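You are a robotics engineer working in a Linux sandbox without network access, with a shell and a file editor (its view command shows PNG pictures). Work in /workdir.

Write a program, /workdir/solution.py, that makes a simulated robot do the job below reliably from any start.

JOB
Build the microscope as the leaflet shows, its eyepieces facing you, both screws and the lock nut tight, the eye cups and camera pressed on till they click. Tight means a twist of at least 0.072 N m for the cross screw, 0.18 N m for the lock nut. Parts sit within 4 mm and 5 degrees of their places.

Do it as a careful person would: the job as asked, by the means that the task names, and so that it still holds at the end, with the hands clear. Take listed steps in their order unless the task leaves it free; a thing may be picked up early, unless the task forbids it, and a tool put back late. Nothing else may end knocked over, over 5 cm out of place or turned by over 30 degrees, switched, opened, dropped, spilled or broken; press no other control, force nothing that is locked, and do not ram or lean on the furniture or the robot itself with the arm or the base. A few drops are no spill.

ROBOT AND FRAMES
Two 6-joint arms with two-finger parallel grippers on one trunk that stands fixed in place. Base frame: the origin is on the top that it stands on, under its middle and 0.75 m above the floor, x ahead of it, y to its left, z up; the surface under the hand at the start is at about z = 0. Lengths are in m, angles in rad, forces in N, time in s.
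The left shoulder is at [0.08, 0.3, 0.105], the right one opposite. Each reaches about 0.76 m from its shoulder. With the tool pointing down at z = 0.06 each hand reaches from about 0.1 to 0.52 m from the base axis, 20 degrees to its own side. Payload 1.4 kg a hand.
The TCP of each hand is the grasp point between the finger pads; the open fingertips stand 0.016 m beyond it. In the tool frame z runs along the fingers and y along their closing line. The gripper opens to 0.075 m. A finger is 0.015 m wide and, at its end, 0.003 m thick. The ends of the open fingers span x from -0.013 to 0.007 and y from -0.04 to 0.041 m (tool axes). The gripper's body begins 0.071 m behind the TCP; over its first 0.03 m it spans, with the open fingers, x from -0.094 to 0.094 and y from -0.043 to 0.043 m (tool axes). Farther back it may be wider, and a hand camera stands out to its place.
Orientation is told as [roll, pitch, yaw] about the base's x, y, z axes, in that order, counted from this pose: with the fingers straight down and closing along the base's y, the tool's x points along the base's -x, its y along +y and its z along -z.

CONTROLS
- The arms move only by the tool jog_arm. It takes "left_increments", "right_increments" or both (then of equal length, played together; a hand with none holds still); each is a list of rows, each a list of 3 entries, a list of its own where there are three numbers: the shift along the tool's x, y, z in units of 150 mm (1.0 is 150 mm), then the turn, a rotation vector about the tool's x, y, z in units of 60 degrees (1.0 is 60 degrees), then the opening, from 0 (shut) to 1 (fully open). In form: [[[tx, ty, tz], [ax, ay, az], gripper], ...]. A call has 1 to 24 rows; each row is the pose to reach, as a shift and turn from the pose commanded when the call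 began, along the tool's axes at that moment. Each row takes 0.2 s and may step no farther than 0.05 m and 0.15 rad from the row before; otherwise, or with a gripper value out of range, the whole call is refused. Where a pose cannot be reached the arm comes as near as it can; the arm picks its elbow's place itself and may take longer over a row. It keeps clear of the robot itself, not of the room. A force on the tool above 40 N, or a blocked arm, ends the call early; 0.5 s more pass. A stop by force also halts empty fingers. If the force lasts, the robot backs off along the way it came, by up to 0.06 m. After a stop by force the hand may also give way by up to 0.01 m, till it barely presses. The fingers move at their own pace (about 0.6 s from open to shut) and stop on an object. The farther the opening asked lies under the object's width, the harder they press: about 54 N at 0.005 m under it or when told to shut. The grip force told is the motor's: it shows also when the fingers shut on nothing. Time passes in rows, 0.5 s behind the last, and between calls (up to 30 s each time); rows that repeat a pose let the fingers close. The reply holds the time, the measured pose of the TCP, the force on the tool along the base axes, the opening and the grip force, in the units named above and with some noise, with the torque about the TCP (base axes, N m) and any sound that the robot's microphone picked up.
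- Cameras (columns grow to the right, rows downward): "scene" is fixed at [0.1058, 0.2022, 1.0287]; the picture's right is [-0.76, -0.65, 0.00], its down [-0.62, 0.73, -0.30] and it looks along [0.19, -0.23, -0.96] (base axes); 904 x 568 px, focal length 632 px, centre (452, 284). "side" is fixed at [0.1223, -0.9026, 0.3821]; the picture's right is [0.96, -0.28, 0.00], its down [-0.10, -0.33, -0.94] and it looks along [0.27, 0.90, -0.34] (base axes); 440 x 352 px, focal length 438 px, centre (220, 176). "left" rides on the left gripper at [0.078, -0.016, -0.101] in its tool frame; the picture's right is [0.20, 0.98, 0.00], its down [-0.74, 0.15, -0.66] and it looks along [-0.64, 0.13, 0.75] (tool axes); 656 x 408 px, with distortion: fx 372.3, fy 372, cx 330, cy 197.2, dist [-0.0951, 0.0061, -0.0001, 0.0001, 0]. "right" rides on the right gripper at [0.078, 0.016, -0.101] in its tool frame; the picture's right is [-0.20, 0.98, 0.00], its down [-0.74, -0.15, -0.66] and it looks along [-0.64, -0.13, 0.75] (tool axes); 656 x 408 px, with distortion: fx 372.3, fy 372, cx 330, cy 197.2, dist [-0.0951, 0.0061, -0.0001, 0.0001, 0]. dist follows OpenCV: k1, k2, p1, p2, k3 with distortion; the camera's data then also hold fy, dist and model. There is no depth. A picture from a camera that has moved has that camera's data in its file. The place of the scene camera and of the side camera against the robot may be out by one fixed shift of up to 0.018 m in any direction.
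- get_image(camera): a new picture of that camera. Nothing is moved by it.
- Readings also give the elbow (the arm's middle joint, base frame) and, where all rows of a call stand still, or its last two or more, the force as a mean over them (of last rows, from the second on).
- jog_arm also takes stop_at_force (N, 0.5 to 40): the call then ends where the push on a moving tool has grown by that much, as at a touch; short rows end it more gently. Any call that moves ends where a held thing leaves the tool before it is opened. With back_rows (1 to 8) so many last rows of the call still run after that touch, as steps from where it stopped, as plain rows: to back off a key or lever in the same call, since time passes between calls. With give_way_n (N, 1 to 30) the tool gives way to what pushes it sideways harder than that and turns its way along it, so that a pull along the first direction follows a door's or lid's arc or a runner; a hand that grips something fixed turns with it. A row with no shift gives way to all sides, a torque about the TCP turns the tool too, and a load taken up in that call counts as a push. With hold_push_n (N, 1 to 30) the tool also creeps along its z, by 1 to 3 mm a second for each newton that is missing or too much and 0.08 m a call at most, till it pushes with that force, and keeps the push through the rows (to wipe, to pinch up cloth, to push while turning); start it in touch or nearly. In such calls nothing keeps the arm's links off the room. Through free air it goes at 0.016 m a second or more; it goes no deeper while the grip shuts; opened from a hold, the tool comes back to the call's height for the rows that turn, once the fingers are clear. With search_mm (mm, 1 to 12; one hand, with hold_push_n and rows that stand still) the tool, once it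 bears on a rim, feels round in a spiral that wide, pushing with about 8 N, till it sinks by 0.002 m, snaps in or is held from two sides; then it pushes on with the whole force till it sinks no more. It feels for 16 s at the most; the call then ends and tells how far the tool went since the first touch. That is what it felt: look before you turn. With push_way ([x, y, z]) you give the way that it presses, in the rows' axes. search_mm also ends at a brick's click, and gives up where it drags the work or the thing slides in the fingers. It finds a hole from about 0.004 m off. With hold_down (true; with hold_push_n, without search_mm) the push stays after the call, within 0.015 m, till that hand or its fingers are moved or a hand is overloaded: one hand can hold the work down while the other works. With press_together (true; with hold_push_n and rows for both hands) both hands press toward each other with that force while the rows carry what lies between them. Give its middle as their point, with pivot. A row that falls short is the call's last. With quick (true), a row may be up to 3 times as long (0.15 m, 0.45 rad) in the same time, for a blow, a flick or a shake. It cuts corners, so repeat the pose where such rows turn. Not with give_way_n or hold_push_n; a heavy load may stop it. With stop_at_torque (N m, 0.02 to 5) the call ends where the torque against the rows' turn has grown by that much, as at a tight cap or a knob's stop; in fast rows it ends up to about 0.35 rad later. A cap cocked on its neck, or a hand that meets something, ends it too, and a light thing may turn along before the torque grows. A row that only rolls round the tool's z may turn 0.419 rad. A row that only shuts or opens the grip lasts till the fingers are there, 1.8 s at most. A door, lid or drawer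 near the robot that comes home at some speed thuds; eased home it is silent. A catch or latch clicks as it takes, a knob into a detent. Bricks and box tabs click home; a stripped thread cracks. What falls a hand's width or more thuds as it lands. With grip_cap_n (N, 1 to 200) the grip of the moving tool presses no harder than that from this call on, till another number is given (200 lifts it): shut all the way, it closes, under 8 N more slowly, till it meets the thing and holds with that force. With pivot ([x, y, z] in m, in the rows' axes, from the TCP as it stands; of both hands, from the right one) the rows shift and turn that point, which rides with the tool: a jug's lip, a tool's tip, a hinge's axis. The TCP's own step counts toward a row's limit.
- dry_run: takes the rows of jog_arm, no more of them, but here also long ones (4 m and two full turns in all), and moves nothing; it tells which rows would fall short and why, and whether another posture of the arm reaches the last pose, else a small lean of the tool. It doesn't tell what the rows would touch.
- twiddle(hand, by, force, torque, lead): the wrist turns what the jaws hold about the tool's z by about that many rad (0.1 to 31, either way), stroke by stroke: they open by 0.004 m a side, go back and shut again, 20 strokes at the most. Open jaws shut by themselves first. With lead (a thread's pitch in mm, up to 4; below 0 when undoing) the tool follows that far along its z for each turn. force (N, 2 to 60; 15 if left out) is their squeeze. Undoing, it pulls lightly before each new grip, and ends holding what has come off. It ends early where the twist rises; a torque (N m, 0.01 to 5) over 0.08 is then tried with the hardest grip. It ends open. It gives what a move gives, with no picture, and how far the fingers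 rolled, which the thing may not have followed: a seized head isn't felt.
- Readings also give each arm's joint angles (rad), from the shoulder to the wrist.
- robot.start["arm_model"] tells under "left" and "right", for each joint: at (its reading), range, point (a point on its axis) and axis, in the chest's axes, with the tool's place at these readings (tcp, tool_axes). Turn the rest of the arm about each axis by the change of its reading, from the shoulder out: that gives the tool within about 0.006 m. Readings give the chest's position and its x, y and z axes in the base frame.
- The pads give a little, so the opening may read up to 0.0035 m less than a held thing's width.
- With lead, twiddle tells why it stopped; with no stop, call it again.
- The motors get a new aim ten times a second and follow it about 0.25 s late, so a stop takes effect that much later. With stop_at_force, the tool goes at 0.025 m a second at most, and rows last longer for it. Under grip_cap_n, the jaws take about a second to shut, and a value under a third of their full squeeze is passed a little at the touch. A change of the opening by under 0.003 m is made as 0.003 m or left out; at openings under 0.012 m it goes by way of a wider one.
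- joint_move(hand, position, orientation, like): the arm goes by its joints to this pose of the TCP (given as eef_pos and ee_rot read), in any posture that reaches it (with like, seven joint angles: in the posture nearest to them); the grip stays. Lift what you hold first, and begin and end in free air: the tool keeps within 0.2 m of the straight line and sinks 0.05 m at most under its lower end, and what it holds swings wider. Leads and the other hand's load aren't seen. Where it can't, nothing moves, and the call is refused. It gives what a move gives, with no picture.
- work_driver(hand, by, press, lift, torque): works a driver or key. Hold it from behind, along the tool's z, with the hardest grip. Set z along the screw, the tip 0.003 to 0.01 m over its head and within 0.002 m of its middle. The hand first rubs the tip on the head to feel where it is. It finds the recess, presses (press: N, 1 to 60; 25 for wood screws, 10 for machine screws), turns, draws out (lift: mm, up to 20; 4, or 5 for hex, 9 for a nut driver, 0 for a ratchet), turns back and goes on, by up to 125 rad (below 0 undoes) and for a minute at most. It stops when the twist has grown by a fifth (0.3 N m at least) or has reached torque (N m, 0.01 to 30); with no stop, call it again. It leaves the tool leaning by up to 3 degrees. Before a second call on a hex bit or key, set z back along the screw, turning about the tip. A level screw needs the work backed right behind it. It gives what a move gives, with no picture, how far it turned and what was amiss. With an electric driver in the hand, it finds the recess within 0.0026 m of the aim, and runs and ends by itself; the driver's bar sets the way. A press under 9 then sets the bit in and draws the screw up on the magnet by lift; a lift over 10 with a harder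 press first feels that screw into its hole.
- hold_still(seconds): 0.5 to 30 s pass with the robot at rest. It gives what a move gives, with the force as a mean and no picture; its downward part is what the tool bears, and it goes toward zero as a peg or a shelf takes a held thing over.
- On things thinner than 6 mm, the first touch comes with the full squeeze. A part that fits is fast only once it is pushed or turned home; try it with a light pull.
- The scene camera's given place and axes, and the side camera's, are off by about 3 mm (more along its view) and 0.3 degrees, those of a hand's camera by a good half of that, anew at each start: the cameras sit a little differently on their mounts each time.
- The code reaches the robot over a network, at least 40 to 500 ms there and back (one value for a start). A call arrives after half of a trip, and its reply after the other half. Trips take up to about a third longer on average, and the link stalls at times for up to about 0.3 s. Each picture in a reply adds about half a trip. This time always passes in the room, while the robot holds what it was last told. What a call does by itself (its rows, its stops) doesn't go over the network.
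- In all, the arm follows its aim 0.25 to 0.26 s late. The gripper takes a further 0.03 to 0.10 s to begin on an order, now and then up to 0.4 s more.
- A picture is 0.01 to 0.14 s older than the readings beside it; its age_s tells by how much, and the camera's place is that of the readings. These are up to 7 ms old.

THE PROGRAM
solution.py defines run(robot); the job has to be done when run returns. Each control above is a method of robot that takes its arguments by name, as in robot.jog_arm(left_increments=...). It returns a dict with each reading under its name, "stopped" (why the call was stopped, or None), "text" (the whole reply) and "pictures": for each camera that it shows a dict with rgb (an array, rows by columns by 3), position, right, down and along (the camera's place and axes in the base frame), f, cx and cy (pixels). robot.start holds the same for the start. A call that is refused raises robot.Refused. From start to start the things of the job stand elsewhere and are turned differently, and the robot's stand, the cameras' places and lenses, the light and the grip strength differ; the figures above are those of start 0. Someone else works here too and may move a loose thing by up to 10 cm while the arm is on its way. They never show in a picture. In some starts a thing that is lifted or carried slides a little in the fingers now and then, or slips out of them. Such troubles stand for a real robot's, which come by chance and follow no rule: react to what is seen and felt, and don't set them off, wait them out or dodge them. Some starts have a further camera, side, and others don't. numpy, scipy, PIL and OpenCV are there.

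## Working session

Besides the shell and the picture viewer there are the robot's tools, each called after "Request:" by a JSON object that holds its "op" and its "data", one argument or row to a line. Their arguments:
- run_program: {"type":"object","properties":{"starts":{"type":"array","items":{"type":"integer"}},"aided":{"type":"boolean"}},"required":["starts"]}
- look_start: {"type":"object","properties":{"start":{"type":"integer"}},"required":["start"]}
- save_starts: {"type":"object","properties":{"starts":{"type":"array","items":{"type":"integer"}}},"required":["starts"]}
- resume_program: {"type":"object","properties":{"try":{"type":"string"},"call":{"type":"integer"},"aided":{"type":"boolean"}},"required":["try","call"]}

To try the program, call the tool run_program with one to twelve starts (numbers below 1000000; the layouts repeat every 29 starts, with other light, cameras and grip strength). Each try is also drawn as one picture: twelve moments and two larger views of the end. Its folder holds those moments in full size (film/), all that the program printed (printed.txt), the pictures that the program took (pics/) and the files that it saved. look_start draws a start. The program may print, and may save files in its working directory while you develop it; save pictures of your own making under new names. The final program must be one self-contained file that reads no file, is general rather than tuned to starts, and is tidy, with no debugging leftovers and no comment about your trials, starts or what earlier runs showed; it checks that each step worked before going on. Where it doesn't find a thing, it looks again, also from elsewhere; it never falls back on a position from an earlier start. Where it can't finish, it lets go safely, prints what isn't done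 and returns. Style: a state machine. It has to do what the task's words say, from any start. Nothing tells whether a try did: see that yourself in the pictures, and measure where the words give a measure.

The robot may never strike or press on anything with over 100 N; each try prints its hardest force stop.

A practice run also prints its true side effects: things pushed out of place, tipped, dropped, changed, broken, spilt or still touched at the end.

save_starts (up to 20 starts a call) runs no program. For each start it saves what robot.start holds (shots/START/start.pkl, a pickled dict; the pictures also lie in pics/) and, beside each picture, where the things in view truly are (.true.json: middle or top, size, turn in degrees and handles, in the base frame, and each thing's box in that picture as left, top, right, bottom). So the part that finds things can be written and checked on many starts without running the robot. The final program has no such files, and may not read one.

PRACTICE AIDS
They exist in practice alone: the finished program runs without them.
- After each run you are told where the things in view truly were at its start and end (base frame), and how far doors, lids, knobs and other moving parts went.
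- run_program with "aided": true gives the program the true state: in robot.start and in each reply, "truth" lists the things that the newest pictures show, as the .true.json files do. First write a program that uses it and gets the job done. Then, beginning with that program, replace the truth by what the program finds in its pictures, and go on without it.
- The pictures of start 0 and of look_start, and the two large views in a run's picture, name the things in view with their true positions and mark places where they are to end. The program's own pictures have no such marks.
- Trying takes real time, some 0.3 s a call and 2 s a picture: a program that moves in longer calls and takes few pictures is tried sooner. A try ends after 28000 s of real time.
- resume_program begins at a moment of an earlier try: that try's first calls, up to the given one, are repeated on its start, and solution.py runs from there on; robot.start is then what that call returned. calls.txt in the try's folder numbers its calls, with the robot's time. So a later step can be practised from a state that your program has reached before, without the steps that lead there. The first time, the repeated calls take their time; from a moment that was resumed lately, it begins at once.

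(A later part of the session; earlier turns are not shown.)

```bash
cd /workdir && cat src/o_job.py src/j_arm.py
```

```text
from n_base import *
# ---------------------------------------------------------------------------------------------
# The job, as a state machine. Each state is a method that gives the next one.

SHADING_STEP, HEAD_STEP = (next(step for step in STEPS if step.kind is kind) for kind in (LAMP, HEAD))


class Job:
    MOST_TROUBLES, MOST_ERRANDS, MOST_TRIES = 12, 25, 4

    def __init__(self, robot):
        self.robot, self.hands = robot, Hands(robot)
        self.world = self.hands.world
        self.built, self.tries, self.undone = {"base": self.world.base}, collections.Counter(), []
        self.errand = self.trouble = None
        self.troubles = self.errands = 0
        self.state = self.survey

    @property
    def step(self):
        return next((step for step in STEPS if step.name not in self.built), None)

    @property
    def carrier(self):
        return self.built[self.step.carrier]

    @property
    def parts(self):
        """The things that may serve for the step in hand."""
        return [thing for thing in self.world.things if thing.kind is self.step.kind and thing not in self.built.values()]

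    @property
    def fitted(self):
        """The part that has been put in its place but not yet accepted."""
        return next((thing for thing in self.parts if thing.known and thing.parent is self.carrier), None)

    @property
    def askew(self):
        """The first step whose part may have spun out of line."""
        for step in STEPS:
            thing = self.built.get(step.name)
            if step.spins and thing and self.tries["straightening", step.name] < self.MOST_TRIES:
                if abs(step.offset(thing)[5]) + math.sqrt(thing.doubt(thing.parent)[5, 5]) > 3 * DEG:
                    return step
        return None

    @property
    def missed(self):
        """A part that may have been moved or knocked off, as pictures have lacked it."""
        tops = [t for t in self.built.values() if t.kind in (CLIP, CUP, CAMERA) and self.tries["verifying", t] < 1]
        return next((thing for thing in self.world.movable() + tops if thing.misses > 1 and thing.known), None)

    def step_of(self, thing):
        return next((step for step in STEPS if thing and self.built.get(step.name) is thing), None)

    def run(self):
        while self.state:
            try:
                self.state = self.state()
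            except (Trouble, self.robot.Refused) as trouble:
                note("TROUBLE", trouble)
                self.trouble, self.troubles = trouble, self.troubles + getattr(trouble, "weight", 1)
                self.state = self.recover if self.troubles < self.MOST_TROUBLES else self.give_up
            checkpoint(self)

    def survey(self):
        self.hands.survey()
        return self.plan

    def plan(self):
        world, step = self.world, self.step
        self.need([world.base])
        if self.missed:
            return self.verify
        if step is FACING_STEP and not self.fitted and world.askance() and self.errands < self.MOST_ERRANDS:
            return self.face
        if self.askew:
            return self.straighten
        if step is None:
            return self.finish
        if self.fitted:
            return self.check
        return self.stage if step.kind in (COLUMN, LONG, BARREL) else self.fetch

    def verify(self):
        """Looks for a missed part. A built one counts as come off only if it turns up on the table."""
        thing, step = self.missed, self.step_of(self.missed)
        self.tries["verifying", thing] += 1
        if step is None:
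            if not self.hands.finds_in_place(thing):
                raise Lost(thing)
        elif not self.hands.finds_in_seat(thing, step, self.built[step.carrier]):
            self.hands.find([thing], thing.T[:2, 3])
            if thing.known:
                del self.built[step.name]
            else:
                step.place(thing, self.built[step.carrier])
        thing.misses = 0
        return self.plan

    def stage(self):
        """Before the microscope grows, brings in the parts that would be out of reach in their turn."""
        for thing in sorted(self.world.movable(), key=lambda thing: self.tries["staging", thing]):
            if thing not in self.parts and self.tries["staging", thing] < 3 * self.MOST_TRIES and not stays_in_reach(self.world, thing):
                self.errand = rescue(self.world, thing)
                self.tries["staging", thing] += 1 if self.errand else self.MOST_TRIES
                note("errand staging", thing.kind.name, self.errand and (self.errand.thing.kind.name, desc(self.errand.pick), desc(self.errand.goal), self.errand.goal.T[:2, 3]))
                if self.errand:
                    return self.take
                self.hands.search_at(0.75 * thing.T[:3, 3] + 0.25 * ROOT["right"], 0.26)
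                return self.plan
        return self.fetch

    def fetch(self):
        self.need(self.parts)
        errand = (self.step.thread and self.tries["clearing"] < self.MOST_TRIES
                  and Turning(self.hands, self.step, self.carrier, self.parts[0]).clearing())
        self.tries["clearing"] += bool(errand)
        return self.start(errand or Fetching(self.world, self.step, self.carrier).errand(self.errands < 3))

    def need(self, things):
        if not any(thing.known for thing in things):
            self.hands.find(things[:1], things[0].T[:2, 3])
            if not things[0].known:
                raise Stuck("no %s is found" % things[0].kind.name)

    def start(self, errand):
        self.errand, self.errands = errand, self.errands + 1
        if errand is None or self.errands > self.MOST_ERRANDS:
            raise Stuck("there is no way to get at the %s" % self.step.name)
        note("errand", self.step.name, errand.thing.kind.name, errand.fits, desc(errand.pick), desc(errand.goal), errand.goal.T[:2, 3])
        return self.take

    def face(self):
        """Turns the base to face the robot, once the parts round it are cleared away."""
        facing = Facing(self.hands, self.built["column"])
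        errand = facing.clearing()
        if errand:
            return self.start(errand)
        self.errands += 1
        facing.stroke()
        if self.world.askance():
            return self.plan
        self.errands = self.troubles = 0
        self.tries["facing"] += 1
        return self.face if self.world.askance(8) and self.tries["facing"] < 3 else self.plan

    def take(self):
        if self.errand.pick.grip.pull is not None:
            self.hands.draw_in(self.errand.thing, self.errand.pick)
            return self.plan
        self.hands.pick(self.errand.thing, self.errand.pick)
        return self.fit if self.errand.fits else self.set_down

    def set_down(self):
        self.hands.put(self.errand.goal)
        return self.plan

    def fit(self):
        fitting = Fitting(self.hands, self.step, self.carrier, self.errand.goal)
        fitting.insert()
        fitting.let_go()
        self.trouble = None
        return self.check

    def check(self):
        """Looks whether the part sits in its place. One that doesn't is taken off and fitted anew."""
        step, thing = self.step, self.fitted
        self.hands.examine(thing, step)
        if self.askew:
            return self.straighten
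        if not step.is_home(thing):
            thing.loosen(loosely(thing.shape, 1 * MM, np.array([2, 2, 0.1])))
            self.hands.examine(thing, step, 2)
        if not step.is_home(thing):
            thing.rise = (self.carrier.T @ step.seat)[:3, 2] * (max(step.depth - step.offset(thing)[2], 0) + HOVER)
            thing.attach(None)
            raise Trouble("the %s is not home" % step.name)
        if step.clicks and not self.world.clicked:
            return self.press
        return self.turn if step.thread else self.accept

    def press(self):
        step, thing = self.step, self.fitted
        self.tries["pressing", step.name] += 1
        if self.tries["pressing", step.name] > self.MOST_TRIES:
            self.undone.append("the click of the " + step.name)
            return self.accept
        Pressing(self.hands, step, thing).run()
        HEAD_STEP.seat_in_belief(self.carrier)
        thing.loosen(spread(0.7 * MM, 0.1))
        return self.check

    def turn(self):
        Turning(self.hands, self.step, self.carrier, self.fitted).run(self.trouble is not None)
        return self.accept

    def accept(self):
        step, thing = self.step, self.fitted
        step.seat_in_belief(thing)
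        self.built[step.name], self.trouble, self.troubles, self.errands = thing, None, 0, 0
        self.world.refused.clear()
        self.world.thudded = False
        self.tries.clear()
        for other in self.built.values() if self.step is SHADING_STEP else ():
            other.loosen(other.spin())
        return self.plan

    def straighten(self):
        step = self.askew
        thing = self.built[step.name]
        self.tries["straightening", step.name] += 1
        self.hands.examine(thing, step, 1)
        stance = abs(step.offset(thing)[5]) > 2 * DEG and turning_stance(self.world, thing, -step.offset(thing)[5])
        note("straighten", step.name, step.offset(thing), stance and desc(stance))
        if stance:
            self.hands.seize(thing, stance)
            fitting = Fitting(self.hands, step, self.built[step.carrier], stance)
            fitting.straighten()
            fitting.let_go()
            self.hands.examine(thing, step, 1)
            step.seat_in_belief(thing)
        return self.plan

    def recover(self):
        if isinstance(self.trouble, Lost):
            self.seek(self.trouble.thing)
        elif isinstance(self.trouble, Stuck):
            self.world.refused.clear()
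            self.doubt_parts()
            self.hands.look_round()
        self.empty_hands()
        return self.plan

    def doubt_parts(self):
        for thing in self.parts if self.step else ():
            if thing.known and thing.loose and not self.hands.finds_in_place(thing):
                self.hands.forget(thing)

    def seek(self, thing):
        if thing not in self.built.values() or len(self.built) == 1:
            over_seat = thing.parent and thing in self.parts and norm((inv(self.carrier.T @ self.step.seat) @ thing.T)[:2, 3]) < 0.02
            self.hands.forget(thing)
            if not (over_seat and self.hands.finds_in_seat(thing, self.step, self.carrier)):
                self.hands.find([thing], thing.T[:2, 3])

    def empty_hands(self):
        """Puts a held part back where it came from; a built one is let go where it is."""
        for arm in self.hands.arms.values():
            step = self.step_of(arm.held)
            if step:
                arm.held.attach(self.built[step.carrier])
                arm.grip(min(arm.tool.width + 7 * MM, FULL))
            elif arm.held:
                self.hands.put_away(arm, self.errand.pick)

    def give_up(self):
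        for action in (self.empty_hands, self.hands.lower_and_open, self.hands.park_both):
            with contextlib.suppress(Trouble, self.robot.Refused):
                action()
        print("Stopped because %s." % self.trouble)
        return self.report

    def finish(self):
        self.hands.park_both()
        return self.report

    def report(self):
        for step in STEPS:
            if step.name not in self.built:
                self.undone.append("the " + step.name)
            elif step.spins and abs(step.offset(self.built[step.name])[5]) > 5 * DEG:
                self.undone.append("the heading of the " + step.name)
        print("Not done: %s." % ", ".join(self.undone) if self.undone else "The microscope is built.")


def run(robot):
    Job(robot).run()


def checkpoint(job):
    pass
from i_plan import *
# ---------------------------------------------------------------------------------------------
# Moving an arm. Goals are true poses of the tool; what is sent is in terms of its readings.

FULL = 75 * MM


class Trouble(Exception):
    """Something has not gone as planned."""

    weight = 1


class Stuck(Trouble):
    """No way to go on is found among the things as they are believed to stand."""

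    weight = 4


class Lost(Trouble):
    """A thing is not where it was believed to be."""

    def __init__(self, thing):
        super().__init__("the %s is not in its place" % thing.kind.name)
        self.thing = thing


class Arm:
    def __init__(self, robot, world, hand):
        self.robot, self.world, self.hand, self.tool = robot, world, hand, world.tools[hand]
        self.aim = self.told = told_pose(robot.start, hand)
        self.opening, self.cap, self.reply, self.holding = FULL, 200, robot.start, 0.0
        self.lead, self.camera_offsets, self.grasp, self.balks = np.zeros(6), [], None, 0
        self.read_picture(robot.start["pictures"][hand])

    def read_picture(self, data):
        """A picture's camera data are a newer reading of the pose, with a small fixed offset."""
        T = camera_pose(data) @ inv(MOUNT[self.hand])
        self.camera_offsets.append(T[:3, 3] - told_pose(self.reply, self.hand)[:3, 3])
        self.told = pose(-np.median(self.camera_offsets, 0)) @ T
        self.tool.read(self.told)

    @property
    def held(self):
        return next((thing for thing in self.world.known() if thing.parent is self.tool), None)

    @property
    def force(self):
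        return np.array(self.reply[self.hand + "_wrist_force"])

    def play(self, goals, **options):
        """Sends poses as rows, and tells whether all of them were played."""
        poses = [self.aim]
        for T in goals:
            x = twist(inv(poses[-1]) @ T)
            n = int(max(norm(x[:3]) / 0.045, norm(x[3:]) / 0.14)) + 1
            poses += [poses[-1] @ nudge(x * (i + 1) / n) for i in range(n)]
        for k in range(1, len(poses), 20):
            steps = [twist(inv(self.aim) @ T) for T in poses[k:k + 20]]
            rows = [[(x[:3] / 0.15).tolist(), (x[3:] / (60 * DEG)).tolist(), self.opening / FULL] for x in steps]
            self.reply = self.robot.jog_arm(**{self.hand + "_increments": rows}, **options)
            azimuths = np.array([wrist_azimuth(self.hand, T) for T in poses[k:k + 20]])
            swings = [a for a in azimuths[-1] - azimuths if abs(a) > 0.6 * DEG]
            self.aim, self.told = poses[k:k + 20][-1], told_pose(self.reply, self.hand)
            self.tool.read(self.told, swings[-1] if swings else 0.0)
            self.tool.width = self.reply[self.hand + "_gripper_width"]
            self.world.listen(self.reply)
            slack = self.reply[self.hand + "_grip_force"] < 0.6
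            if self.held and (self.tool.width < self.holding - 4 * MM or self.grasp.squash and slack):
                self.aim = self.told
                raise Lost(self.held)
            if self.reply["stopped"] or "out of reach" in self.reply["text"] or "would meet" in self.reply["text"]:
                self.aim = self.told
                return False
        return True

    def joints_for(self, T):
        q = self.tool.joints_for(T)
        if joint_room(q) < -0.03:
            raise Trouble("the %s arm does not reach" % self.hand)
        return q

    def command(self, T, push=None):
        """The pose to ask for so that the tool truly comes to T, and there pushes with the fingertips if it is to."""
        q = self.joints_for(T)
        X = forward(self.hand, q if push is None else np.clip(q + self.tool.leading(q, FINGERTIP, push), JOINT_LOW, JOINT_HIGH))
        return pose(X[:3, 3] + self.lead[:3], rotation(self.lead[3:]) @ X[:3, :3])

    def glide(self, goals, pace=0.01, **options):
        """Goes along straight lines through the goals, by pace metres a row."""
        poses = []
        for start, T in zip([self.tool.T] + goals, goals):
            x = twist(inv(start) @ T)
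            n = int(max(norm(x[:3]) / pace, norm(x[3:]) / min(10 * pace, 0.12))) + 1
            poses += [self.command(between(start, T, (k + 1) / n)) for k in range(n)]
        return self.play(poses, **options)

    def settle(self, T, tolerance, point=(0, 0, 0), axis=UP):
        """Creeps to T till a point of the tool is within tolerance of its place there, and less nearly along an axis.

        Small shifts come out more exactly than turns do, so the tool is turned only where it has to be.
        Where something holds it up, it doesn't push on."""
        tries = []
        for _ in range(8):
            q, place = self.joints_for(T), apply(self.told, point)
            X = forward(self.hand, q)
            error, turn = apply(X, point) - place, rotvec(X[:3, :3] @ self.told[:3, :3].T)
            turn = 0.8 * turn * (norm(turn) > 0.5 * DEG + 5 * tolerance)
            if norm(error - 0.5 * axis * (axis @ error)) < tolerance and not turn.any() or norm(self.aim[:3, 3] - X[:3, 3]) > 0.025:
                break
            tries.append((norm(error), self.aim))
            if len(tries) > 2 and 1 * MM < tries[-1][0] > 0.6 * tries[-3][0]:
                note("   held up", error * 1000)
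                self.play([tries[-3][1]])
                break
            swing = wrist_azimuth(self.hand, pose(error) @ self.told) - self.tool.q[0]
            q[0] += (self.tool.slack + math.copysign(Tool.PLAY, swing)) * (abs(swing) > 0.04 * DEG)
            if not self.play([pose(apply(forward(self.hand, q), point) - place) @ about(place, nudge(np.r_[0, 0, 0, turn])) @ self.aim]):
                break
        self.keep_aim(T)

    def keep_aim(self, T):
        """Takes the present command as the one that brings the tool to T."""
        X = forward(self.hand, self.joints_for(T))
        self.lead = np.r_[self.aim[:3, 3] - X[:3, 3], rotvec(self.aim[:3, :3] @ X[:3, :3].T)]

    def travel(self, q, opening=None, floor=0.0):
        """Goes to these joint readings. Empty fingers take up an opening where they have room for it: before, after or in between."""
        space = Space(self.world, self.hand, self.world.obstacles(self.held), floor=floor)
        stop, widths = None, np.linspace(self.opening, self.opening if opening is None or self.held else opening, 5)
        if abs(widths[-1] - widths[0]) > 1 * MM:
            stop = next((p for p in (self.tool.q, q) if min(space.gaps(p, width)[0] for width in widths) > 7 * MM), PARK[self.hand])
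            if stop is not self.tool.q:
                self.follow(space, stop)
            self.grip(opening)
        if stop is not q:
            self.follow(space, q)

    def follow(self, space, q):
        """Goes to these joint readings on a path that is clear of everything."""
        load = self.held and apply(self.held.local, self.held.kind.skin)
        path = space.path(self.tool.q, q, self.tool.width, load)
        if path is None:
            self.world.refused.append((self.hand, q))
            raise Trouble("the %s arm finds no free path" % self.hand)
        poses, start = [], inverse(self.hand, self.aim)
        for a, b in zip([self.tool.q if start is None else start] + path, path):
            poses += joint_rows(self.hand, a, b)
        self.lead = np.zeros(6)
        if not self.play(poses) and np.abs(self.tool.q - q).max() > 0.06:
            self.world.refused.append((self.hand, q))
            if "would meet" in self.reply["text"]:
                self.play([forward(self.hand, space.roomier(self.tool.q, self.tool.width, load))])
            raise Trouble("the %s arm was stopped on its way" % self.hand)
        self.aim = between(self.aim, self.told, 0.25)

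    def grip(self, opening, cap=None, then=(), **options):
        """Opens or shuts the fingers, then goes on through some poses. Gives the width."""
        self.opening = opening
        if cap is not None and cap != self.cap:
            self.cap = options["grip_cap_n"] = cap
        self.play([self.aim, *then], **options)
        return self.tool.width


def joint_rows(hand, a, b):
    """Tool poses along a line of joint angles, with a gentle start and end."""
    frames = [forward(hand, a + (b - a) * s) for s in np.linspace(0, 1, 13)]
    steps = np.array([twist(inv(A) @ B) for A, B in zip(frames, frames[1:])])
    rows = 12 * max(np.linalg.norm(steps[:, :3], axis=1).max() / 0.04, np.linalg.norm(steps[:, 3:], axis=1).max() / 0.125)
    speeds = np.r_[0.25, 0.6, np.ones(max(math.ceil(rows - 1.7), 0)), 0.55, 0.22, 0.08] if rows > 0.35 else np.ones(1)
    return [forward(hand, a + (b - a) * s) for s in np.cumsum(speeds) / speeds.sum()]
```

```bash
cd /workdir && cat src/g_world.py
```

```text
from f_belief import *
# ---------------------------------------------------------------------------------------------
# The things on the table, followed from picture to picture.

HOVER = 17 * MM
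SEEN, LIKELY, SURE = 0.45, 1.3, 1.55


def on_table(T, metres, degrees):
    """The covariance of a thing that rests on the table and may slide and turn there."""
    A = adjoint(inv(T) @ shift(T[0, 3], T[1, 3], 0))
    return A @ spread((metres, metres, 0.05 * MM), np.array([0.03, 0.03, degrees])) @ A.T


def loosely(shape, metres, degrees):
    """The covariance of a thing that may shift any way and turn about its middle."""
    A = adjoint(pose(shape.centre))
    return A @ spread(metres, degrees) @ A.T


def misheading(base):
    """The turn that makes the base face the robot."""
    return (math.pi / 2 - yaw_of(base.T)) % (2 * math.pi) - math.pi


class Thing(Frame):
    """A part or fixture.

    grain is the finest pixel size at which its kind has been checked and worth the best match found then.
    play is how it may move in its seat, and rise the way by which it comes free.
    misses counts the pictures that have lacked it since it was last seen. Once it has been lost, it may have fallen over."""

    def __init__(self, belief, kind):
        super().__init__(belief, None, np.eye(4), np.zeros((6, 6)))
        self.kind, self.shape, self.known, self.grain, self.worth = kind, kind.shape, False, math.inf, 0.0
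        self.play, self.rise, self.misses, self.fallen = np.zeros((6, 6)), UP * HOVER, 0, False

    @property
    def rests(self):
        return self.kind.rests if self.fallen else self.kind.rests[:1]

    @property
    def loose(self):
        return self.parent is None and not any(getattr(other, "parent", None) is self for other in self.belief.members)

    @property
    def spins(self):
        return self.play[5, 5] > (2 * DEG) ** 2

    def spin(self):
        """The covariance of an unnoticed turn in its seat."""
        return np.diag(np.eye(6)[5] * self.play[5, 5])

    def put(self, T, metres, degrees):
        self.reset(None, T, on_table(T, metres, degrees if self.kind.has_heading(T) else 0.1))
        self.known, self.rise, self.misses = True, UP * HOVER, 0

    def relabel(self, T):
        """Takes a pose that leaves the thing alike as its pose."""
        A, P = adjoint(inv(T) @ self.T), self.belief.P
        self.local = self.local @ inv(self.T) @ T
        P[self.slot] = A @ P[self.slot]
        P[:, self.slot] = P[:, self.slot] @ A.T

    def nudged(self):
        """The covariance of an unnoticed push or slip."""
        if self.parent is None:
            return on_table(self.T, 5 * MM, 6 if self.kind.has_heading(self.T) else 0.1)
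        return loosely(self.shape, 3 * MM, np.array([4, 4, 6 if self.kind.folds else 0.1]))


class View:
    """A picture, the camera that took it, and how well each thing was seen in it."""

    def __init__(self, picture, camera):
        self.picture, self.camera = picture, camera
        self.quality, self.amount = {}, {}

    def shows(self, thing):
        return self.quality.get(thing, 0.0) > SEEN

    def support(self, thing):
        """How well a thing was seen together with what rides on it, which vouches for it where its own outline is faint."""
        group = [thing] + [t for t in self.quality if t.parent is thing]
        return np.average([self.quality.get(t, 0.0) for t in group], weights=[self.amount.get(t, 0.0) + 1 for t in group])

    def lacks(self, thing, quality=SEEN):
        return thing in self.quality and self.amount[thing] > 20 and self.quality[thing] <= quality


ROBOT = [(STAND, np.eye(4))] + [(ARM_FOOT, shift(x, y, 0)) for x, y, _ in ROOT.values()]


def note(*words):
    pass


def desc(stance):
    return ""


class Table:
    """A map of where the table has been seen bare, where something unknown lies on it, and how smooth it has looked."""

    CELL, CORNER, SIZE, CLUTTER = 5 * MM, np.array([-0.06, -0.9]), (160, 300), 0.028

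    def __init__(self):
        self.points = np.c_[np.indices(self.SIZE).reshape(2, -1).T * self.CELL + self.CORNER, np.zeros(np.prod(self.SIZE))]
        self.bare, self.taken = np.zeros(self.SIZE, bool), np.zeros(self.SIZE, bool)
        self.room, self.smoothness = np.ones(self.SIZE), np.zeros(self.SIZE, int)

    def spacing(self, mask):
        return cv2.distanceTransform(mask.astype(np.uint8), cv2.DIST_L2, 5).clip(0, 200) * self.CELL

    def around(self, things):
        """The cells under and next to these things."""
        named = np.zeros(self.SIZE, np.uint8)
        for thing in things:
            cells = (apply(thing.T, thing.kind.skin)[:, :2] - self.CORNER) / self.CELL
            cv2.fillConvexPoly(named, cv2.convexHull(np.round(cells[:, ::-1]).astype(np.int32)), 1)
        return self.spacing(named == 0) <= 0.02

    def mark(self, bare, taken, marred, things):
        self.smoothness = np.clip(self.smoothness + np.where(marred, -2, bare).reshape(self.SIZE), -3, 1)
        self.bare |= bare.reshape(self.SIZE)
        self.taken = (self.taken | taken.reshape(self.SIZE)) & ~self.around(things)
        self.room = self.spacing(self.bare | ~self.taken)

    def vacate(self, thing):
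        """Where a part has stood, another can stand."""
        self.smoothness[self.around([thing])] = 1

    def distances(self, points):
        """How far points are from the table and from the unknown things on it."""
        i, j = np.clip(np.round((points[:, :2] - self.CORNER) / self.CELL).astype(int), 0, np.array(self.SIZE) - 1).T
        return np.minimum(points[:, 2], np.hypot(self.room[i, j], np.maximum(points[:, 2] - self.CLUTTER, 0)))

    def clear_points(self, radius):
        x, y, _ = self.points.T
        return self.points[(self.spacing(self.smoothness > 0).ravel() > radius) & (x > 0.05) & (x < 0.62)][::3]

    def shun(self, point):
        self.smoothness[(np.linalg.norm(self.points[:, :2] - point[:2], axis=1) < 0.02).reshape(self.SIZE)] = -3


class World:
    def __init__(self, start):
        self.belief = Belief()
        self.tools = {hand: Tool(self.belief, hand, inverse(hand, told_pose(start, hand))) for hand in HANDS}
        self.cameras = {hand: tool.camera for hand, tool in self.tools.items()}
        self.cameras["scene"] = Frame(self.belief, None, camera_pose(start["pictures"]["scene"]), spread(10 * MM, 0.5))
        self.things = [Thing(self.belief, kind) for kind in [BASE, *(step.kind for step in STEPS), BLOCK, LEAFLET, LEAFLET]]
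        self.base, self.table, self.refused, self.mirages = self.things[0], Table(), [], []
        self.clicked = self.thudded = False
        self.rng = np.random.default_rng(0)
        self.blanks = {hand: Picture(start["pictures"][hand]) for hand in HANDS}

    def listen(self, reply):
        heard = " ".join(line for line in reply["text"].splitlines() if line.startswith("heard"))
        self.clicked |= "click" in heard or "snap" in heard
        self.thudded |= "thud" in heard

    def refuses(self, hand, q):
        """Whether an attempt has failed at about these joint angles."""
        return any(hand == other and np.abs(q - p).max() < 0.2 for other, p in self.refused)

    def doubt_in(self, thing):
        """Gives up a thing's place. It will take a better match to find it there again."""
        thing.known = False
        self.mirages.append((thing.kind, thing.T[:3, 3]))

    def worth_needed(self, kind, T):
        count = sum(other is kind and norm(place - T[:3, 3]) < 0.02 for other, place in self.mirages)
        return min(LIKELY + 0.08 * count, SURE)

    def doubtful(self):
        return [thing for thing in self.movable() if thing.worth < SURE]

    def known(self):
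        return [thing for thing in self.things if thing.known]

    def movable(self):
        return [thing for thing in self.known() if thing.loose and thing.kind.grips]

    def built(self):
        return [thing for thing in self.known() if thing is self.base or isinstance(thing.parent, Thing)]

    def coming(self, kind):
        """The shapes and poses of the parts that are still to be built on before the last one of a kind is fetched."""
        poses, bodies = {"base": self.base.T @ rz(misheading(self.base) * self.askance())}, []
        for step in STEPS[:max(k for k, step in enumerate(STEPS) if step.kind is kind)]:
            poses[step.name] = poses[step.carrier] @ step.seat
            bodies.append((step.kind.shape, poses[step.name]))
        return bodies[len(self.built()) - 1:]

    def askance(self, degrees=16):
        """Whether the base has to be turned to face the robot."""
        return abs(misheading(self.base)) > degrees * DEG

    def may_hold(self, place):
        """Whether a place is near enough to the base for a part of its kit to lie there."""
        return abs(place[1] - self.base.T[1, 3]) < 0.52 if self.base.known else place[1] < 0.45

    def obstacles(self, without=None):
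        """The shapes and poses of the known things. Where the next kit's leaflet has not been made out, it is given room."""
        bodies = [(thing.shape, thing.T) for thing in self.known() if thing is not without]
        if self.base.known and not any(thing.known and not self.may_hold(thing.T[:3, 3]) for thing in self.things[-2:]):
            bodies.append((LEAFLET.shape, shift(0.52, self.base.T[1, 3] + 0.72, 0)))
        return bodies

    def screened(self, point, eye):
        """Whether a leaflet stands in or near a line of sight."""
        line = point + np.outer(np.linspace(0.15, 1, 12), eye - point)
        return any(t.shape.distance(apply(inv(t.T), line)).min() < 0.018 for t in self.things[-2:] if t.known)

    def unknown_height(self):
        """How high the tallest part stands that has not been found."""
        return max([t.shape.high[2] for t in self.things[:-3] if not t.known], default=0.0)

    def hide_fingers(self, picture, hand, opening):
        for hull in finger_hulls(hand, opening):
            picture.cover(apply(inv(self.cameras[hand].local), hull), 4, picture.free)

    def blank(self, hand, opening):
        """A picture that only tells which part of a hand camera's view the fingers leave free."""
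        picture = copy.copy(self.blanks[hand])
        picture.free = picture.free.copy()
        self.hide_fingers(picture, hand, opening)
        return picture

    def view(self, data, name):
        """Makes a view of a camera's picture, with the robot masked out."""
        picture, camera = Picture(data), self.cameras[name]
        back = inv(camera.T)
        for hand, tool in self.tools.items():
            if hand == name:
                self.hide_fingers(picture, hand, tool.width)
            else:
                picture.cover_balls(moved(back, tool.balls(tool.q, tool.width)))
        return View(picture, camera)

    def fit(self, view, thing, extra=0.0):
        back = inv(view.camera.T)
        others = [t for t in self.known() if t is not thing and (t in view.amount or t.kind is LEAFLET)]
        bodies = [(t.shape, t.T) for t in [thing] + others] + ROBOT
        return Fit(view.picture, [(shape, back @ T) for shape, T in bodies], thing.doubt(view.camera) + extra)

    def observe(self, view, thing, steady=False):
        """Fits a thing to a view and corrects the belief by it. A steady thing is sought farther off only if it isn't seen."""
        best, tool = self.fit(view, thing), view.camera.parent
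        view.amount[thing] = best.amount
        if best.amount < 6:
            return
        may_stray = best.amount > (60 if thing is self.base else 15) and not isinstance(thing.parent, Thing)
        if best.solve().quality < (SEEN if steady else 0.7) and may_stray:
            wide = self.fit(view, thing, thing.nudged()).solve()
            moves = best.edges.jacobian(view.picture, best.guess) @ (wide.x - best.x)
            if wide.quality > max(best.quality + 0.15, 0.7 if steady else 0.55) and np.abs(moves).max() > 2.5:
                note("  nudged", thing.kind.name, best.quality, wide.quality, wide.x)
                thing.loosen(thing.nudged())
                if tool and not any(view.shows(t) and t.parent is not tool for t in view.quality):
                    tool.loosen(6 * tool.wobble())
                best = wide
        view.quality[thing] = best.quality if best.misfit < 40 else 0.0
        thing.misses += best.amount > 40 and best.quality < 0.25
        if view.shows(thing):
            thing.misses = 0
            self.belief.observe(thing.against(view.camera)[1], *best.information())

    def seek(self, view, thing, poses, doubt):
        """Tries a thing that is seen badly, together with what rides on it, at other poses against its parent.

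        A pose doesn't count as better just for hiding the edges that match badly."""
        local, group = thing.local, [thing] + [t for t in view.amount if t.parent is thing]
        carried = [adjoint(inv(t.T) @ thing.T) for t in group]
        share = (thing.doubt(thing.parent) + doubt) @ np.linalg.pinv(thing.doubt(view.camera) + doubt)
        now = view.support(thing)
        found, enough = [(max(0.55, now + 0.15), None)], sum(view.amount.get(t, 0.0) for t in group) / 2
        for thing.local in poses:
            fits = [self.fit(view, t, A @ doubt @ A.T) for t, A in zip(group, carried)]
            seen = [fit.solve() for fit in fits if fit.amount > 15]
            if seen and sum(fit.amount for fit in seen) > (enough if now > 0.3 else min(enough, 40)):
                quality = np.average([fit.quality for fit in seen], weights=[fit.amount for fit in seen])
                found.append((quality, thing.local @ nudge(share @ fits[0].x) if fits[0] in seen else thing.local))
        quality, T = max(found, key=lambda f: f[0])
        thing.local = local if T is None else T
        note("  sought", thing.kind.name, now, max([f[0] for f in found[1:]], default=0), twist(inv(local) @ thing.local))
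        if T is not None:
            thing.loosen(doubt)
            for t in group:
                self.observe(view, t)

    def follow(self, view, steady=None):
        """Fits the known things to a view, the plainest first. Two like parts that turn out to be in one place are one."""
        back = inv(view.camera.T)
        view.amount = {t: 0.0 for t in self.known() if view.picture.may_show(apply(back @ t.T, t.shape.centre), t.shape.radius)}
        amounts = {t: self.fit(view, t).amount * (3 if t.kind is BASE else 1) for t in view.amount if t.kind is not LEAFLET}
        for thing in sorted(amounts, key=lambda t: -amounts[t]):
            self.observe(view, thing, thing is steady)
        for a, b in itertools.combinations(sorted(self.movable(), key=lambda t: -t.worth), 2):
            b.known &= a.kind is not b.kind or norm(apply(a.T - b.T, a.shape.centre)) > 0.4 * a.shape.radius
        return view
```

```bash
cd /workdir && cat src/l_fit.py && cat lg.sh tr.sh rs.sh
```

```text
from k_hands import *
# ---------------------------------------------------------------------------------------------
# Fitting a held part into or over its seat.


class Fitting:
    ASIDE = np.array([(0, 0), (0, 0), (0.9, 0), (-0.9, 0), (0, 0.9), (0, -0.9), (0, 0)]) * MM

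    def __init__(self, hands, step, carrier, stance):
        self.hands, self.world, self.step, self.carrier, self.stance = hands, hands.world, step, carrier, stance
        self.arm = hands.arms[stance.hand]
        self.thing, self.view = self.arm.held, None
        self.seat = step.seat @ min(step.kind.turns, key=lambda turn: norm(carrier.T @ step.seat @ turn - stance.T))

    @property
    def axis(self):
        return (self.carrier.T @ self.seat)[:3, 2]

    def goal(self, height, aside=(0, 0)):
        return self.carrier.T @ self.seat @ shift(*aside, height) @ ry(self.step.tilt) @ inv(self.thing.local)

    def offset(self):
        return twist(inv(self.carrier.T @ self.seat) @ self.thing.T)

    def look(self):
        """Near its seat, a part's shadow may be taken for it."""
        self.view = self.hands.look_at_load(self.arm, True)

    def slipped(self):
        slip = twist(self.thing.local @ self.stance.grip.T)
        return norm(slip[:3]) > (3 * MM if self.stance.grip.squash else 7 * MM) or abs(slip[4]) > 12 * DEG

    def look_in_touch(self):
        """The wrist bends under a load, and the part may slide in the fingers."""
        tool = self.arm.tool
        tool.loosen(40 * tool.wobble())
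        self.thing.loosen(loosely(self.thing.shape, 0.4 * MM, 0.7))
        self.carrier.loosen(self.carrier.play / 2)
        self.look()
        tool.loosen(40 * tool.wobble())

    def is_below(self, height):
        """Whether the part is seen to be in line with its seat and lower than a height."""
        self.look_in_touch()
        offset = self.offset()
        note("seen", offset - [0, 0, self.step.depth, 0, 0, 0], self.arm.force, height * 1000)
        unseen = self.view.lacks(self.carrier, 0.35) and self.view.support(self.carrier) < SEEN
        strayed = self.carrier.spins and (unseen or offset[2] < -4 * MM)
        return offset[2] < height and norm(offset[:2]) < 4 * MM and not strayed

    def insert(self):
        arm, step = self.arm, self.step
        self.world.clicked = self.world.thudded = False
        arm.travel(arm.joints_for(self.goal(step.depth + HOVER)))
        view = self.hands.look_at_load(arm)
        note("load", self.thing.kind.name, view.quality.get(self.thing, 0.0), twist(self.thing.local @ self.stance.grip.T))
        if not view.lacks(self.thing, 0.3) and not self.slipped():
            arm.settle(self.goal(step.depth + HOVER), 2 * MM, self.thing.local[:3, 3], self.axis)
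            if step.tilt:
                return self.dip()
            free = arm.force
            for attempt, aside in enumerate(self.ASIDE):
                self.hover(aside)
                if (arm.force - free) @ self.axis > 11:
                    break
                if self.enter(attempt) and self.slide():
                    return
                self.back_off(9 * MM)
                if self.slipped():
                    break
            self.back_off(HOVER)
        if self.slipped():
            raise Trouble("the %s has slid in the fingers" % step.name)
        self.world.refused.append((arm.hand, arm.tool.q))
        raise Trouble("the %s does not go in" % step.name)

    def back_off(self, height):
        self.arm.glide([pose(self.axis * max(self.step.depth + height - self.offset()[2], height / 2)) @ self.arm.tool.T], 4 * MM)
        self.look_in_touch()

    def hover(self, aside):
        arm, depth = self.arm, self.step.depth
        arm.glide([self.goal(depth + 5 * MM, aside)], 4 * MM)
        for k in range(3):
            self.look()
            if k and norm(self.offset()[:2] - aside) < 0.45 * MM:
                break
            arm.settle(self.goal(depth + 2.7 * MM, aside), 0.3 * MM, self.thing.local[:3, 3], self.axis)
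        note("hover", self.offset(), np.sqrt(np.diag(self.thing.doubt(self.carrier))), arm.force)

    def dip(self):
        """Dips the low edge of a flat part into its seat and pushes it against the seat's wall, which centres it."""
        self.hover(np.array([-2.5, 0]) * MM)
        self.arm.keep_aim(self.arm.tool.T)
        self.arm.glide([self.goal(self.step.depth + z * MM, (x * MM, 0)) for x, z in ((-2.5, -0.3), (0, -1.3), (3, -2.5))], 1 * MM)
        self.look_in_touch()
        note("dipped", self.offset(), self.arm.force)

    def enter(self, attempt):
        """Brings the part's end into the seat. A part that stops on the rim is moved round on it, unless the seat would spin."""
        arm, step = self.arm, self.step
        way = min(step.depth - step.short, 5 * MM)
        arm.keep_aim(arm.tool.T)
        arm.glide([pose(self.axis * (step.depth - way - 2 * MM - self.offset()[2])) @ arm.tool.T], 1.5 * MM)
        note("probe", self.offset() - [0, 0, step.depth, 0, 0, 0], arm.force)
        height = step.depth - 0.55 * way
        if self.is_below(height):
            return True
        if self.carrier.spins and self.axis[2] < 0.9 or self.stance.grip.squash:
            return False
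        self.wiggle(2 * MM)
        if self.is_below(height):
            return True
        if self.stance.grip.T[2, 3] < 45 * MM and step.depth > 10.5 * MM or attempt > 4:
            self.feel_round(3)
            return self.is_below(height)
        return False

    def wiggle(self, radius):
        """Moves the part round in small circles under the light push that it has."""
        arm, (x, y) = self.arm, (self.carrier.T @ self.seat)[:3, :2].T
        turns = [(radius * min(k / 6, 1, (19 - k) / 2), k * math.pi / 4) for k in range(1, 20)]
        arm.play([pose(r * (x * math.cos(a) + y * math.sin(a))) @ arm.aim for r, a in turns])
        note("wiggled")

    def feel_round(self, millimetres):
        arm = self.arm
        arm.play([arm.aim] * 2, hold_push_n=6, push_way=(arm.aim[:3, :3].T @ -self.axis).tolist(), search_mm=millimetres)
        arm.aim = arm.told

    def slide(self):
        """Takes the part the rest of the way, and tells whether it got there."""
        arm, step = self.arm, self.step
        if step.depth > 0.03:
            return self.run_down()
        if self.offset()[2] > step.short + 8 * MM:
            arm.glide([self.goal(step.short + 5 * MM)], 3 * MM)
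            if not self.is_below(step.short + 9 * MM):
                return False
        arm.glide([self.goal(step.short - 2 * MM)], 3 * MM)
        return self.is_below(step.short + (2.5 if not step.clicks else 3.4 if self.axis[2] < 0.9 else 5) * MM)

    def run_down(self):
        """A long seat guides the part by itself. A part that binds on the way is rocked free."""
        arm, binds = self.arm, 0
        while binds < 3:
            height = self.offset()[2]
            way = min(0.03, height - 8 * MM) if height > 0.018 else height + 2 * MM
            arm.glide([pose(-self.axis * way) @ arm.tool.T], 6 * MM if height > 0.018 else 3 * MM)
            self.look_in_touch()
            note("slid", self.offset(), arm.force)
            if self.offset()[2] < 2.5 * MM:
                return True
            if self.offset()[2] > height - way / 2:
                if height > self.step.depth - 0.015:
                    return False
                binds += 1
                self.rock()
        return self.offset()[2] < min(0.045, self.step.depth - 0.02)

    def rock(self):
        """Lets the part's axis run round a narrow cone, under the push that it has."""
        arm, (x, y) = self.arm, (self.carrier.T @ self.seat)[:3, :2].T
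        turns = [2.5 * DEG * min(k / 3, 1, (13 - k) / 2) * (x * math.cos(k * math.pi / 4) + y * math.sin(k * math.pi / 4)) for k in range(1, 14)]
        arm.play([about(apply(self.thing.T, (0, 0, 0.01)), nudge(np.r_[0, 0, 0, turn])) @ arm.aim for turn in turns])
        self.look_in_touch()
        note("rocked", self.offset(), arm.force)

    def straighten(self):
        """Turns a part that is in its seat to the right heading."""
        for _ in range(3):
            place = apply(self.thing.T, (0, 0, 0))
            self.arm.glide([about(place, nudge(np.r_[0, 0, 0, -self.axis * self.offset()[5]])) @ self.arm.tool.T], 2 * MM)
            self.arm.keep_aim(self.arm.tool.T)
            self.look_in_touch()
            note("straightened", self.offset(), self.arm.force)
            if abs(self.offset()[5]) < 1 * DEG:
                break

    def let_go(self):
        """A part that spins would be turned by a wrist that springs back, so the hand first eases off."""
        arm, step = self.arm, self.step
        if step.spins:
            arm.glide([pose(self.axis * 0.5 * MM) @ arm.tool.T])
        self.hands.release(arm, self.stance, self.carrier)
        step.place(self.thing, self.carrier)
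        self.hands.withdraw(arm, self.stance)


class Pressing:
    """Presses a part that sits on the head home with the fingertips."""

    OPENING, HEIGHT, FORCES = 26 * MM, 22 * MM, (5, 9, 13, 17, 21, 25, 29)

    def __init__(self, hands, step, thing):
        self.hands, self.step, self.thing, self.astray = hands, step, thing, False
        planner = Planner(hands.world, thing)
        stances = [s for s in planner.in_place() if planner.strain(s.hand, s.T @ shift(0, 0, self.HEIGHT) @ self.touching(s)) < math.inf]
        if not stances:
            raise Stuck("no hand has room to press the %s" % step.name)
        stance = min(stances, key=lambda s: s.cost + 10 * max(0.05 - self.room(s), 0) + 2 * abs((s.T @ s.grip.T)[:3, 2] @ thing.parent.T[:3, 0]))
        note("pressing", desc(stance), self.room(stance))
        self.arm = hands.use(stance.hand)
        thing.relabel(stance.T)
        self.touch = self.touching(stance)

    def touching(self, stance):
        """The tool's pose against the part when the fingertips lie on its top."""
        corners = apply(stance.grip.T, TIP_CORNERS)
        tip = np.average(corners, 0, np.exp(-corners[:, 2] / MM))
        return pose(UP * self.thing.shape.high[2] - tip) @ stance.grip.T

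    def room(self, stance):
        """How far the command stays from the joints' limits in a firm push."""
        tool = self.hands.world.tools[stance.hand]
        q = tool.rough_joints(stance.T @ shift(0, 0, 0.015) @ stance.grip.T)
        return -1.0 if q is None else joint_room(q + tool.leading(q, FINGERTIP, -24 * stance.T[:3, 2]))

    def goal(self, height):
        return self.thing.T @ shift(0, 0, height) @ self.touch

    def look(self):
        tool, head = self.arm.tool, self.thing.parent
        tool.loosen(40 * tool.wobble())
        head.loosen(head.play / 2)
        self.astray = self.hands.look(self.arm.hand).lacks(self.thing, 0.3)

    def run(self):
        """The fingertips creep ahead under the push, so each new try starts farther back."""
        arm, creep = self.arm, np.zeros(3)
        arm.travel(arm.joints_for(self.goal(self.HEIGHT)), self.OPENING)
        for _ in range(3):
            aside = -creep * min(1, 11 * MM / (norm(creep) + 1e-9))
            for height, tolerance in ((12 * MM, 1.5 * MM), (4 * MM, 0.7 * MM)):
                self.hands.look(arm.hand)
                arm.glide([pose(aside) @ self.goal(height)], 5 * MM)
                arm.settle(pose(aside) @ self.goal(height), tolerance, FINGERTIP, self.thing.T[:3, 2])
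            creep = self.push(aside) - aside
            if self.hands.world.clicked or self.astray or norm(creep) < 6 * MM:
                break
        arm.glide([self.goal(self.HEIGHT)])

    def push(self, aside):
        """Pushes harder and harder till the click is heard, and tells where on the part the fingertips were then.

        The push aims at the head's axis, or the head would spin."""
        arm, world = self.arm, self.hands.world
        start, axis, place = pose(aside) @ self.goal(-1 * MM), self.thing.T[:3, 2], self.thing.T[:3, 3]
        inward = unit((self.thing.parent.T[:3, 3] - apply(start, FINGERTIP)) * (1, 1, 0))
        way, against, pushes = inward * norm(axis[:2]) - UP * axis[2], np.zeros(3), []
        for force in self.FORCES:
            pushes += [arm.command(pose(against) @ start, way * (force - less)) for less in (4, 2, 0)]
            going = arm.play(pushes[-3:] + pushes[-1:] * 2)
            self.look()
            drift, spot = self.thing.T[:3, 3] - place, apply(arm.tool.T - self.goal(0), FINGERTIP)
            drift, spot = (v - axis * (axis @ v) for v in (drift, spot))
            against -= 0.7 * drift
            note("pressed", force, self.step.offset(self.thing), drift * 1000, spot * 1000, arm.force)
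            if world.clicked or self.astray or not going or max(norm(drift), norm(spot)) > 10 * MM:
                break
        arm.play(pushes[::-2] + [arm.command(pose(axis * height) @ start) for height in (0, 4 * MM, 10 * MM, 15 * MM)])
        return spot
#!/bin/sh
# lg.sh RUN [width] [start] [from call] [to call]: the log without look lines, strokes thinned
grep -v -e '  look' -e '   patch' -e '   review' -e 'next=take' -e 'next=set_down' -e 'next=fit' -e next=check -e next=accept -e next=recover -e '   leaflet' -e nudged -e '   T ' -e ' probe' -e 'held up' /workdir/runs/$(printf %03d $1)_start${3:-*}/log.txt | awk -v f=${4:-0} -v t=${5:-99999} '(($1+0>=f && $1+0<=t) || $1+0==0) && (!/  stroke/ || n++%15==0)' | sed 's/; the commanded pose is now the measured one//; s/== checkpoint/==/' | cut -c1-${2:-200}
#!/bin/sh
# tr.sh RUN [starts]: troubles only
r=$(printf %03d $1); shift
for d in $( [ $# -gt 0 ] && for s in "$@"; do echo runs/${r}_start$s; done || ls -d runs/${r}_start* ); do printf "== %s: " ${d#*start}
grep -E "TROUBLE|thud|Traceback|passed its limit|would meet|blocked" $d/log.txt | sed -E 's/ +! stopped.*passed its limit at ([0-9]+).*/ FORCE\1/; s/ +! .*would meet the (robot|other).*/ MEET-\1/; s/ +! .*heard:/ /; s/TROUBLE (the )?//; s/is not in its place/LOST/' | awk '{k=$0; sub(/^[0-9]+ +/,"",k); if(k!=p) printf "%s | ", $0; p=k}' | cut -c1-${W:-900}; echo; done
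#!/bin/sh
# rs.sh TRY CALL UPTO [fixname]: write a solution.py that resumes the job (TRY - = fresh)
if [ "$1" = - ]; then R=None; else R="('$1',$2)"; fi
printf "import sys; sys.path.insert(0,'/workdir')\nfrom fixes import *\ndef run(robot): go(robot,$R,$3,${4:-None})\n" > /workdir/solution.py
```

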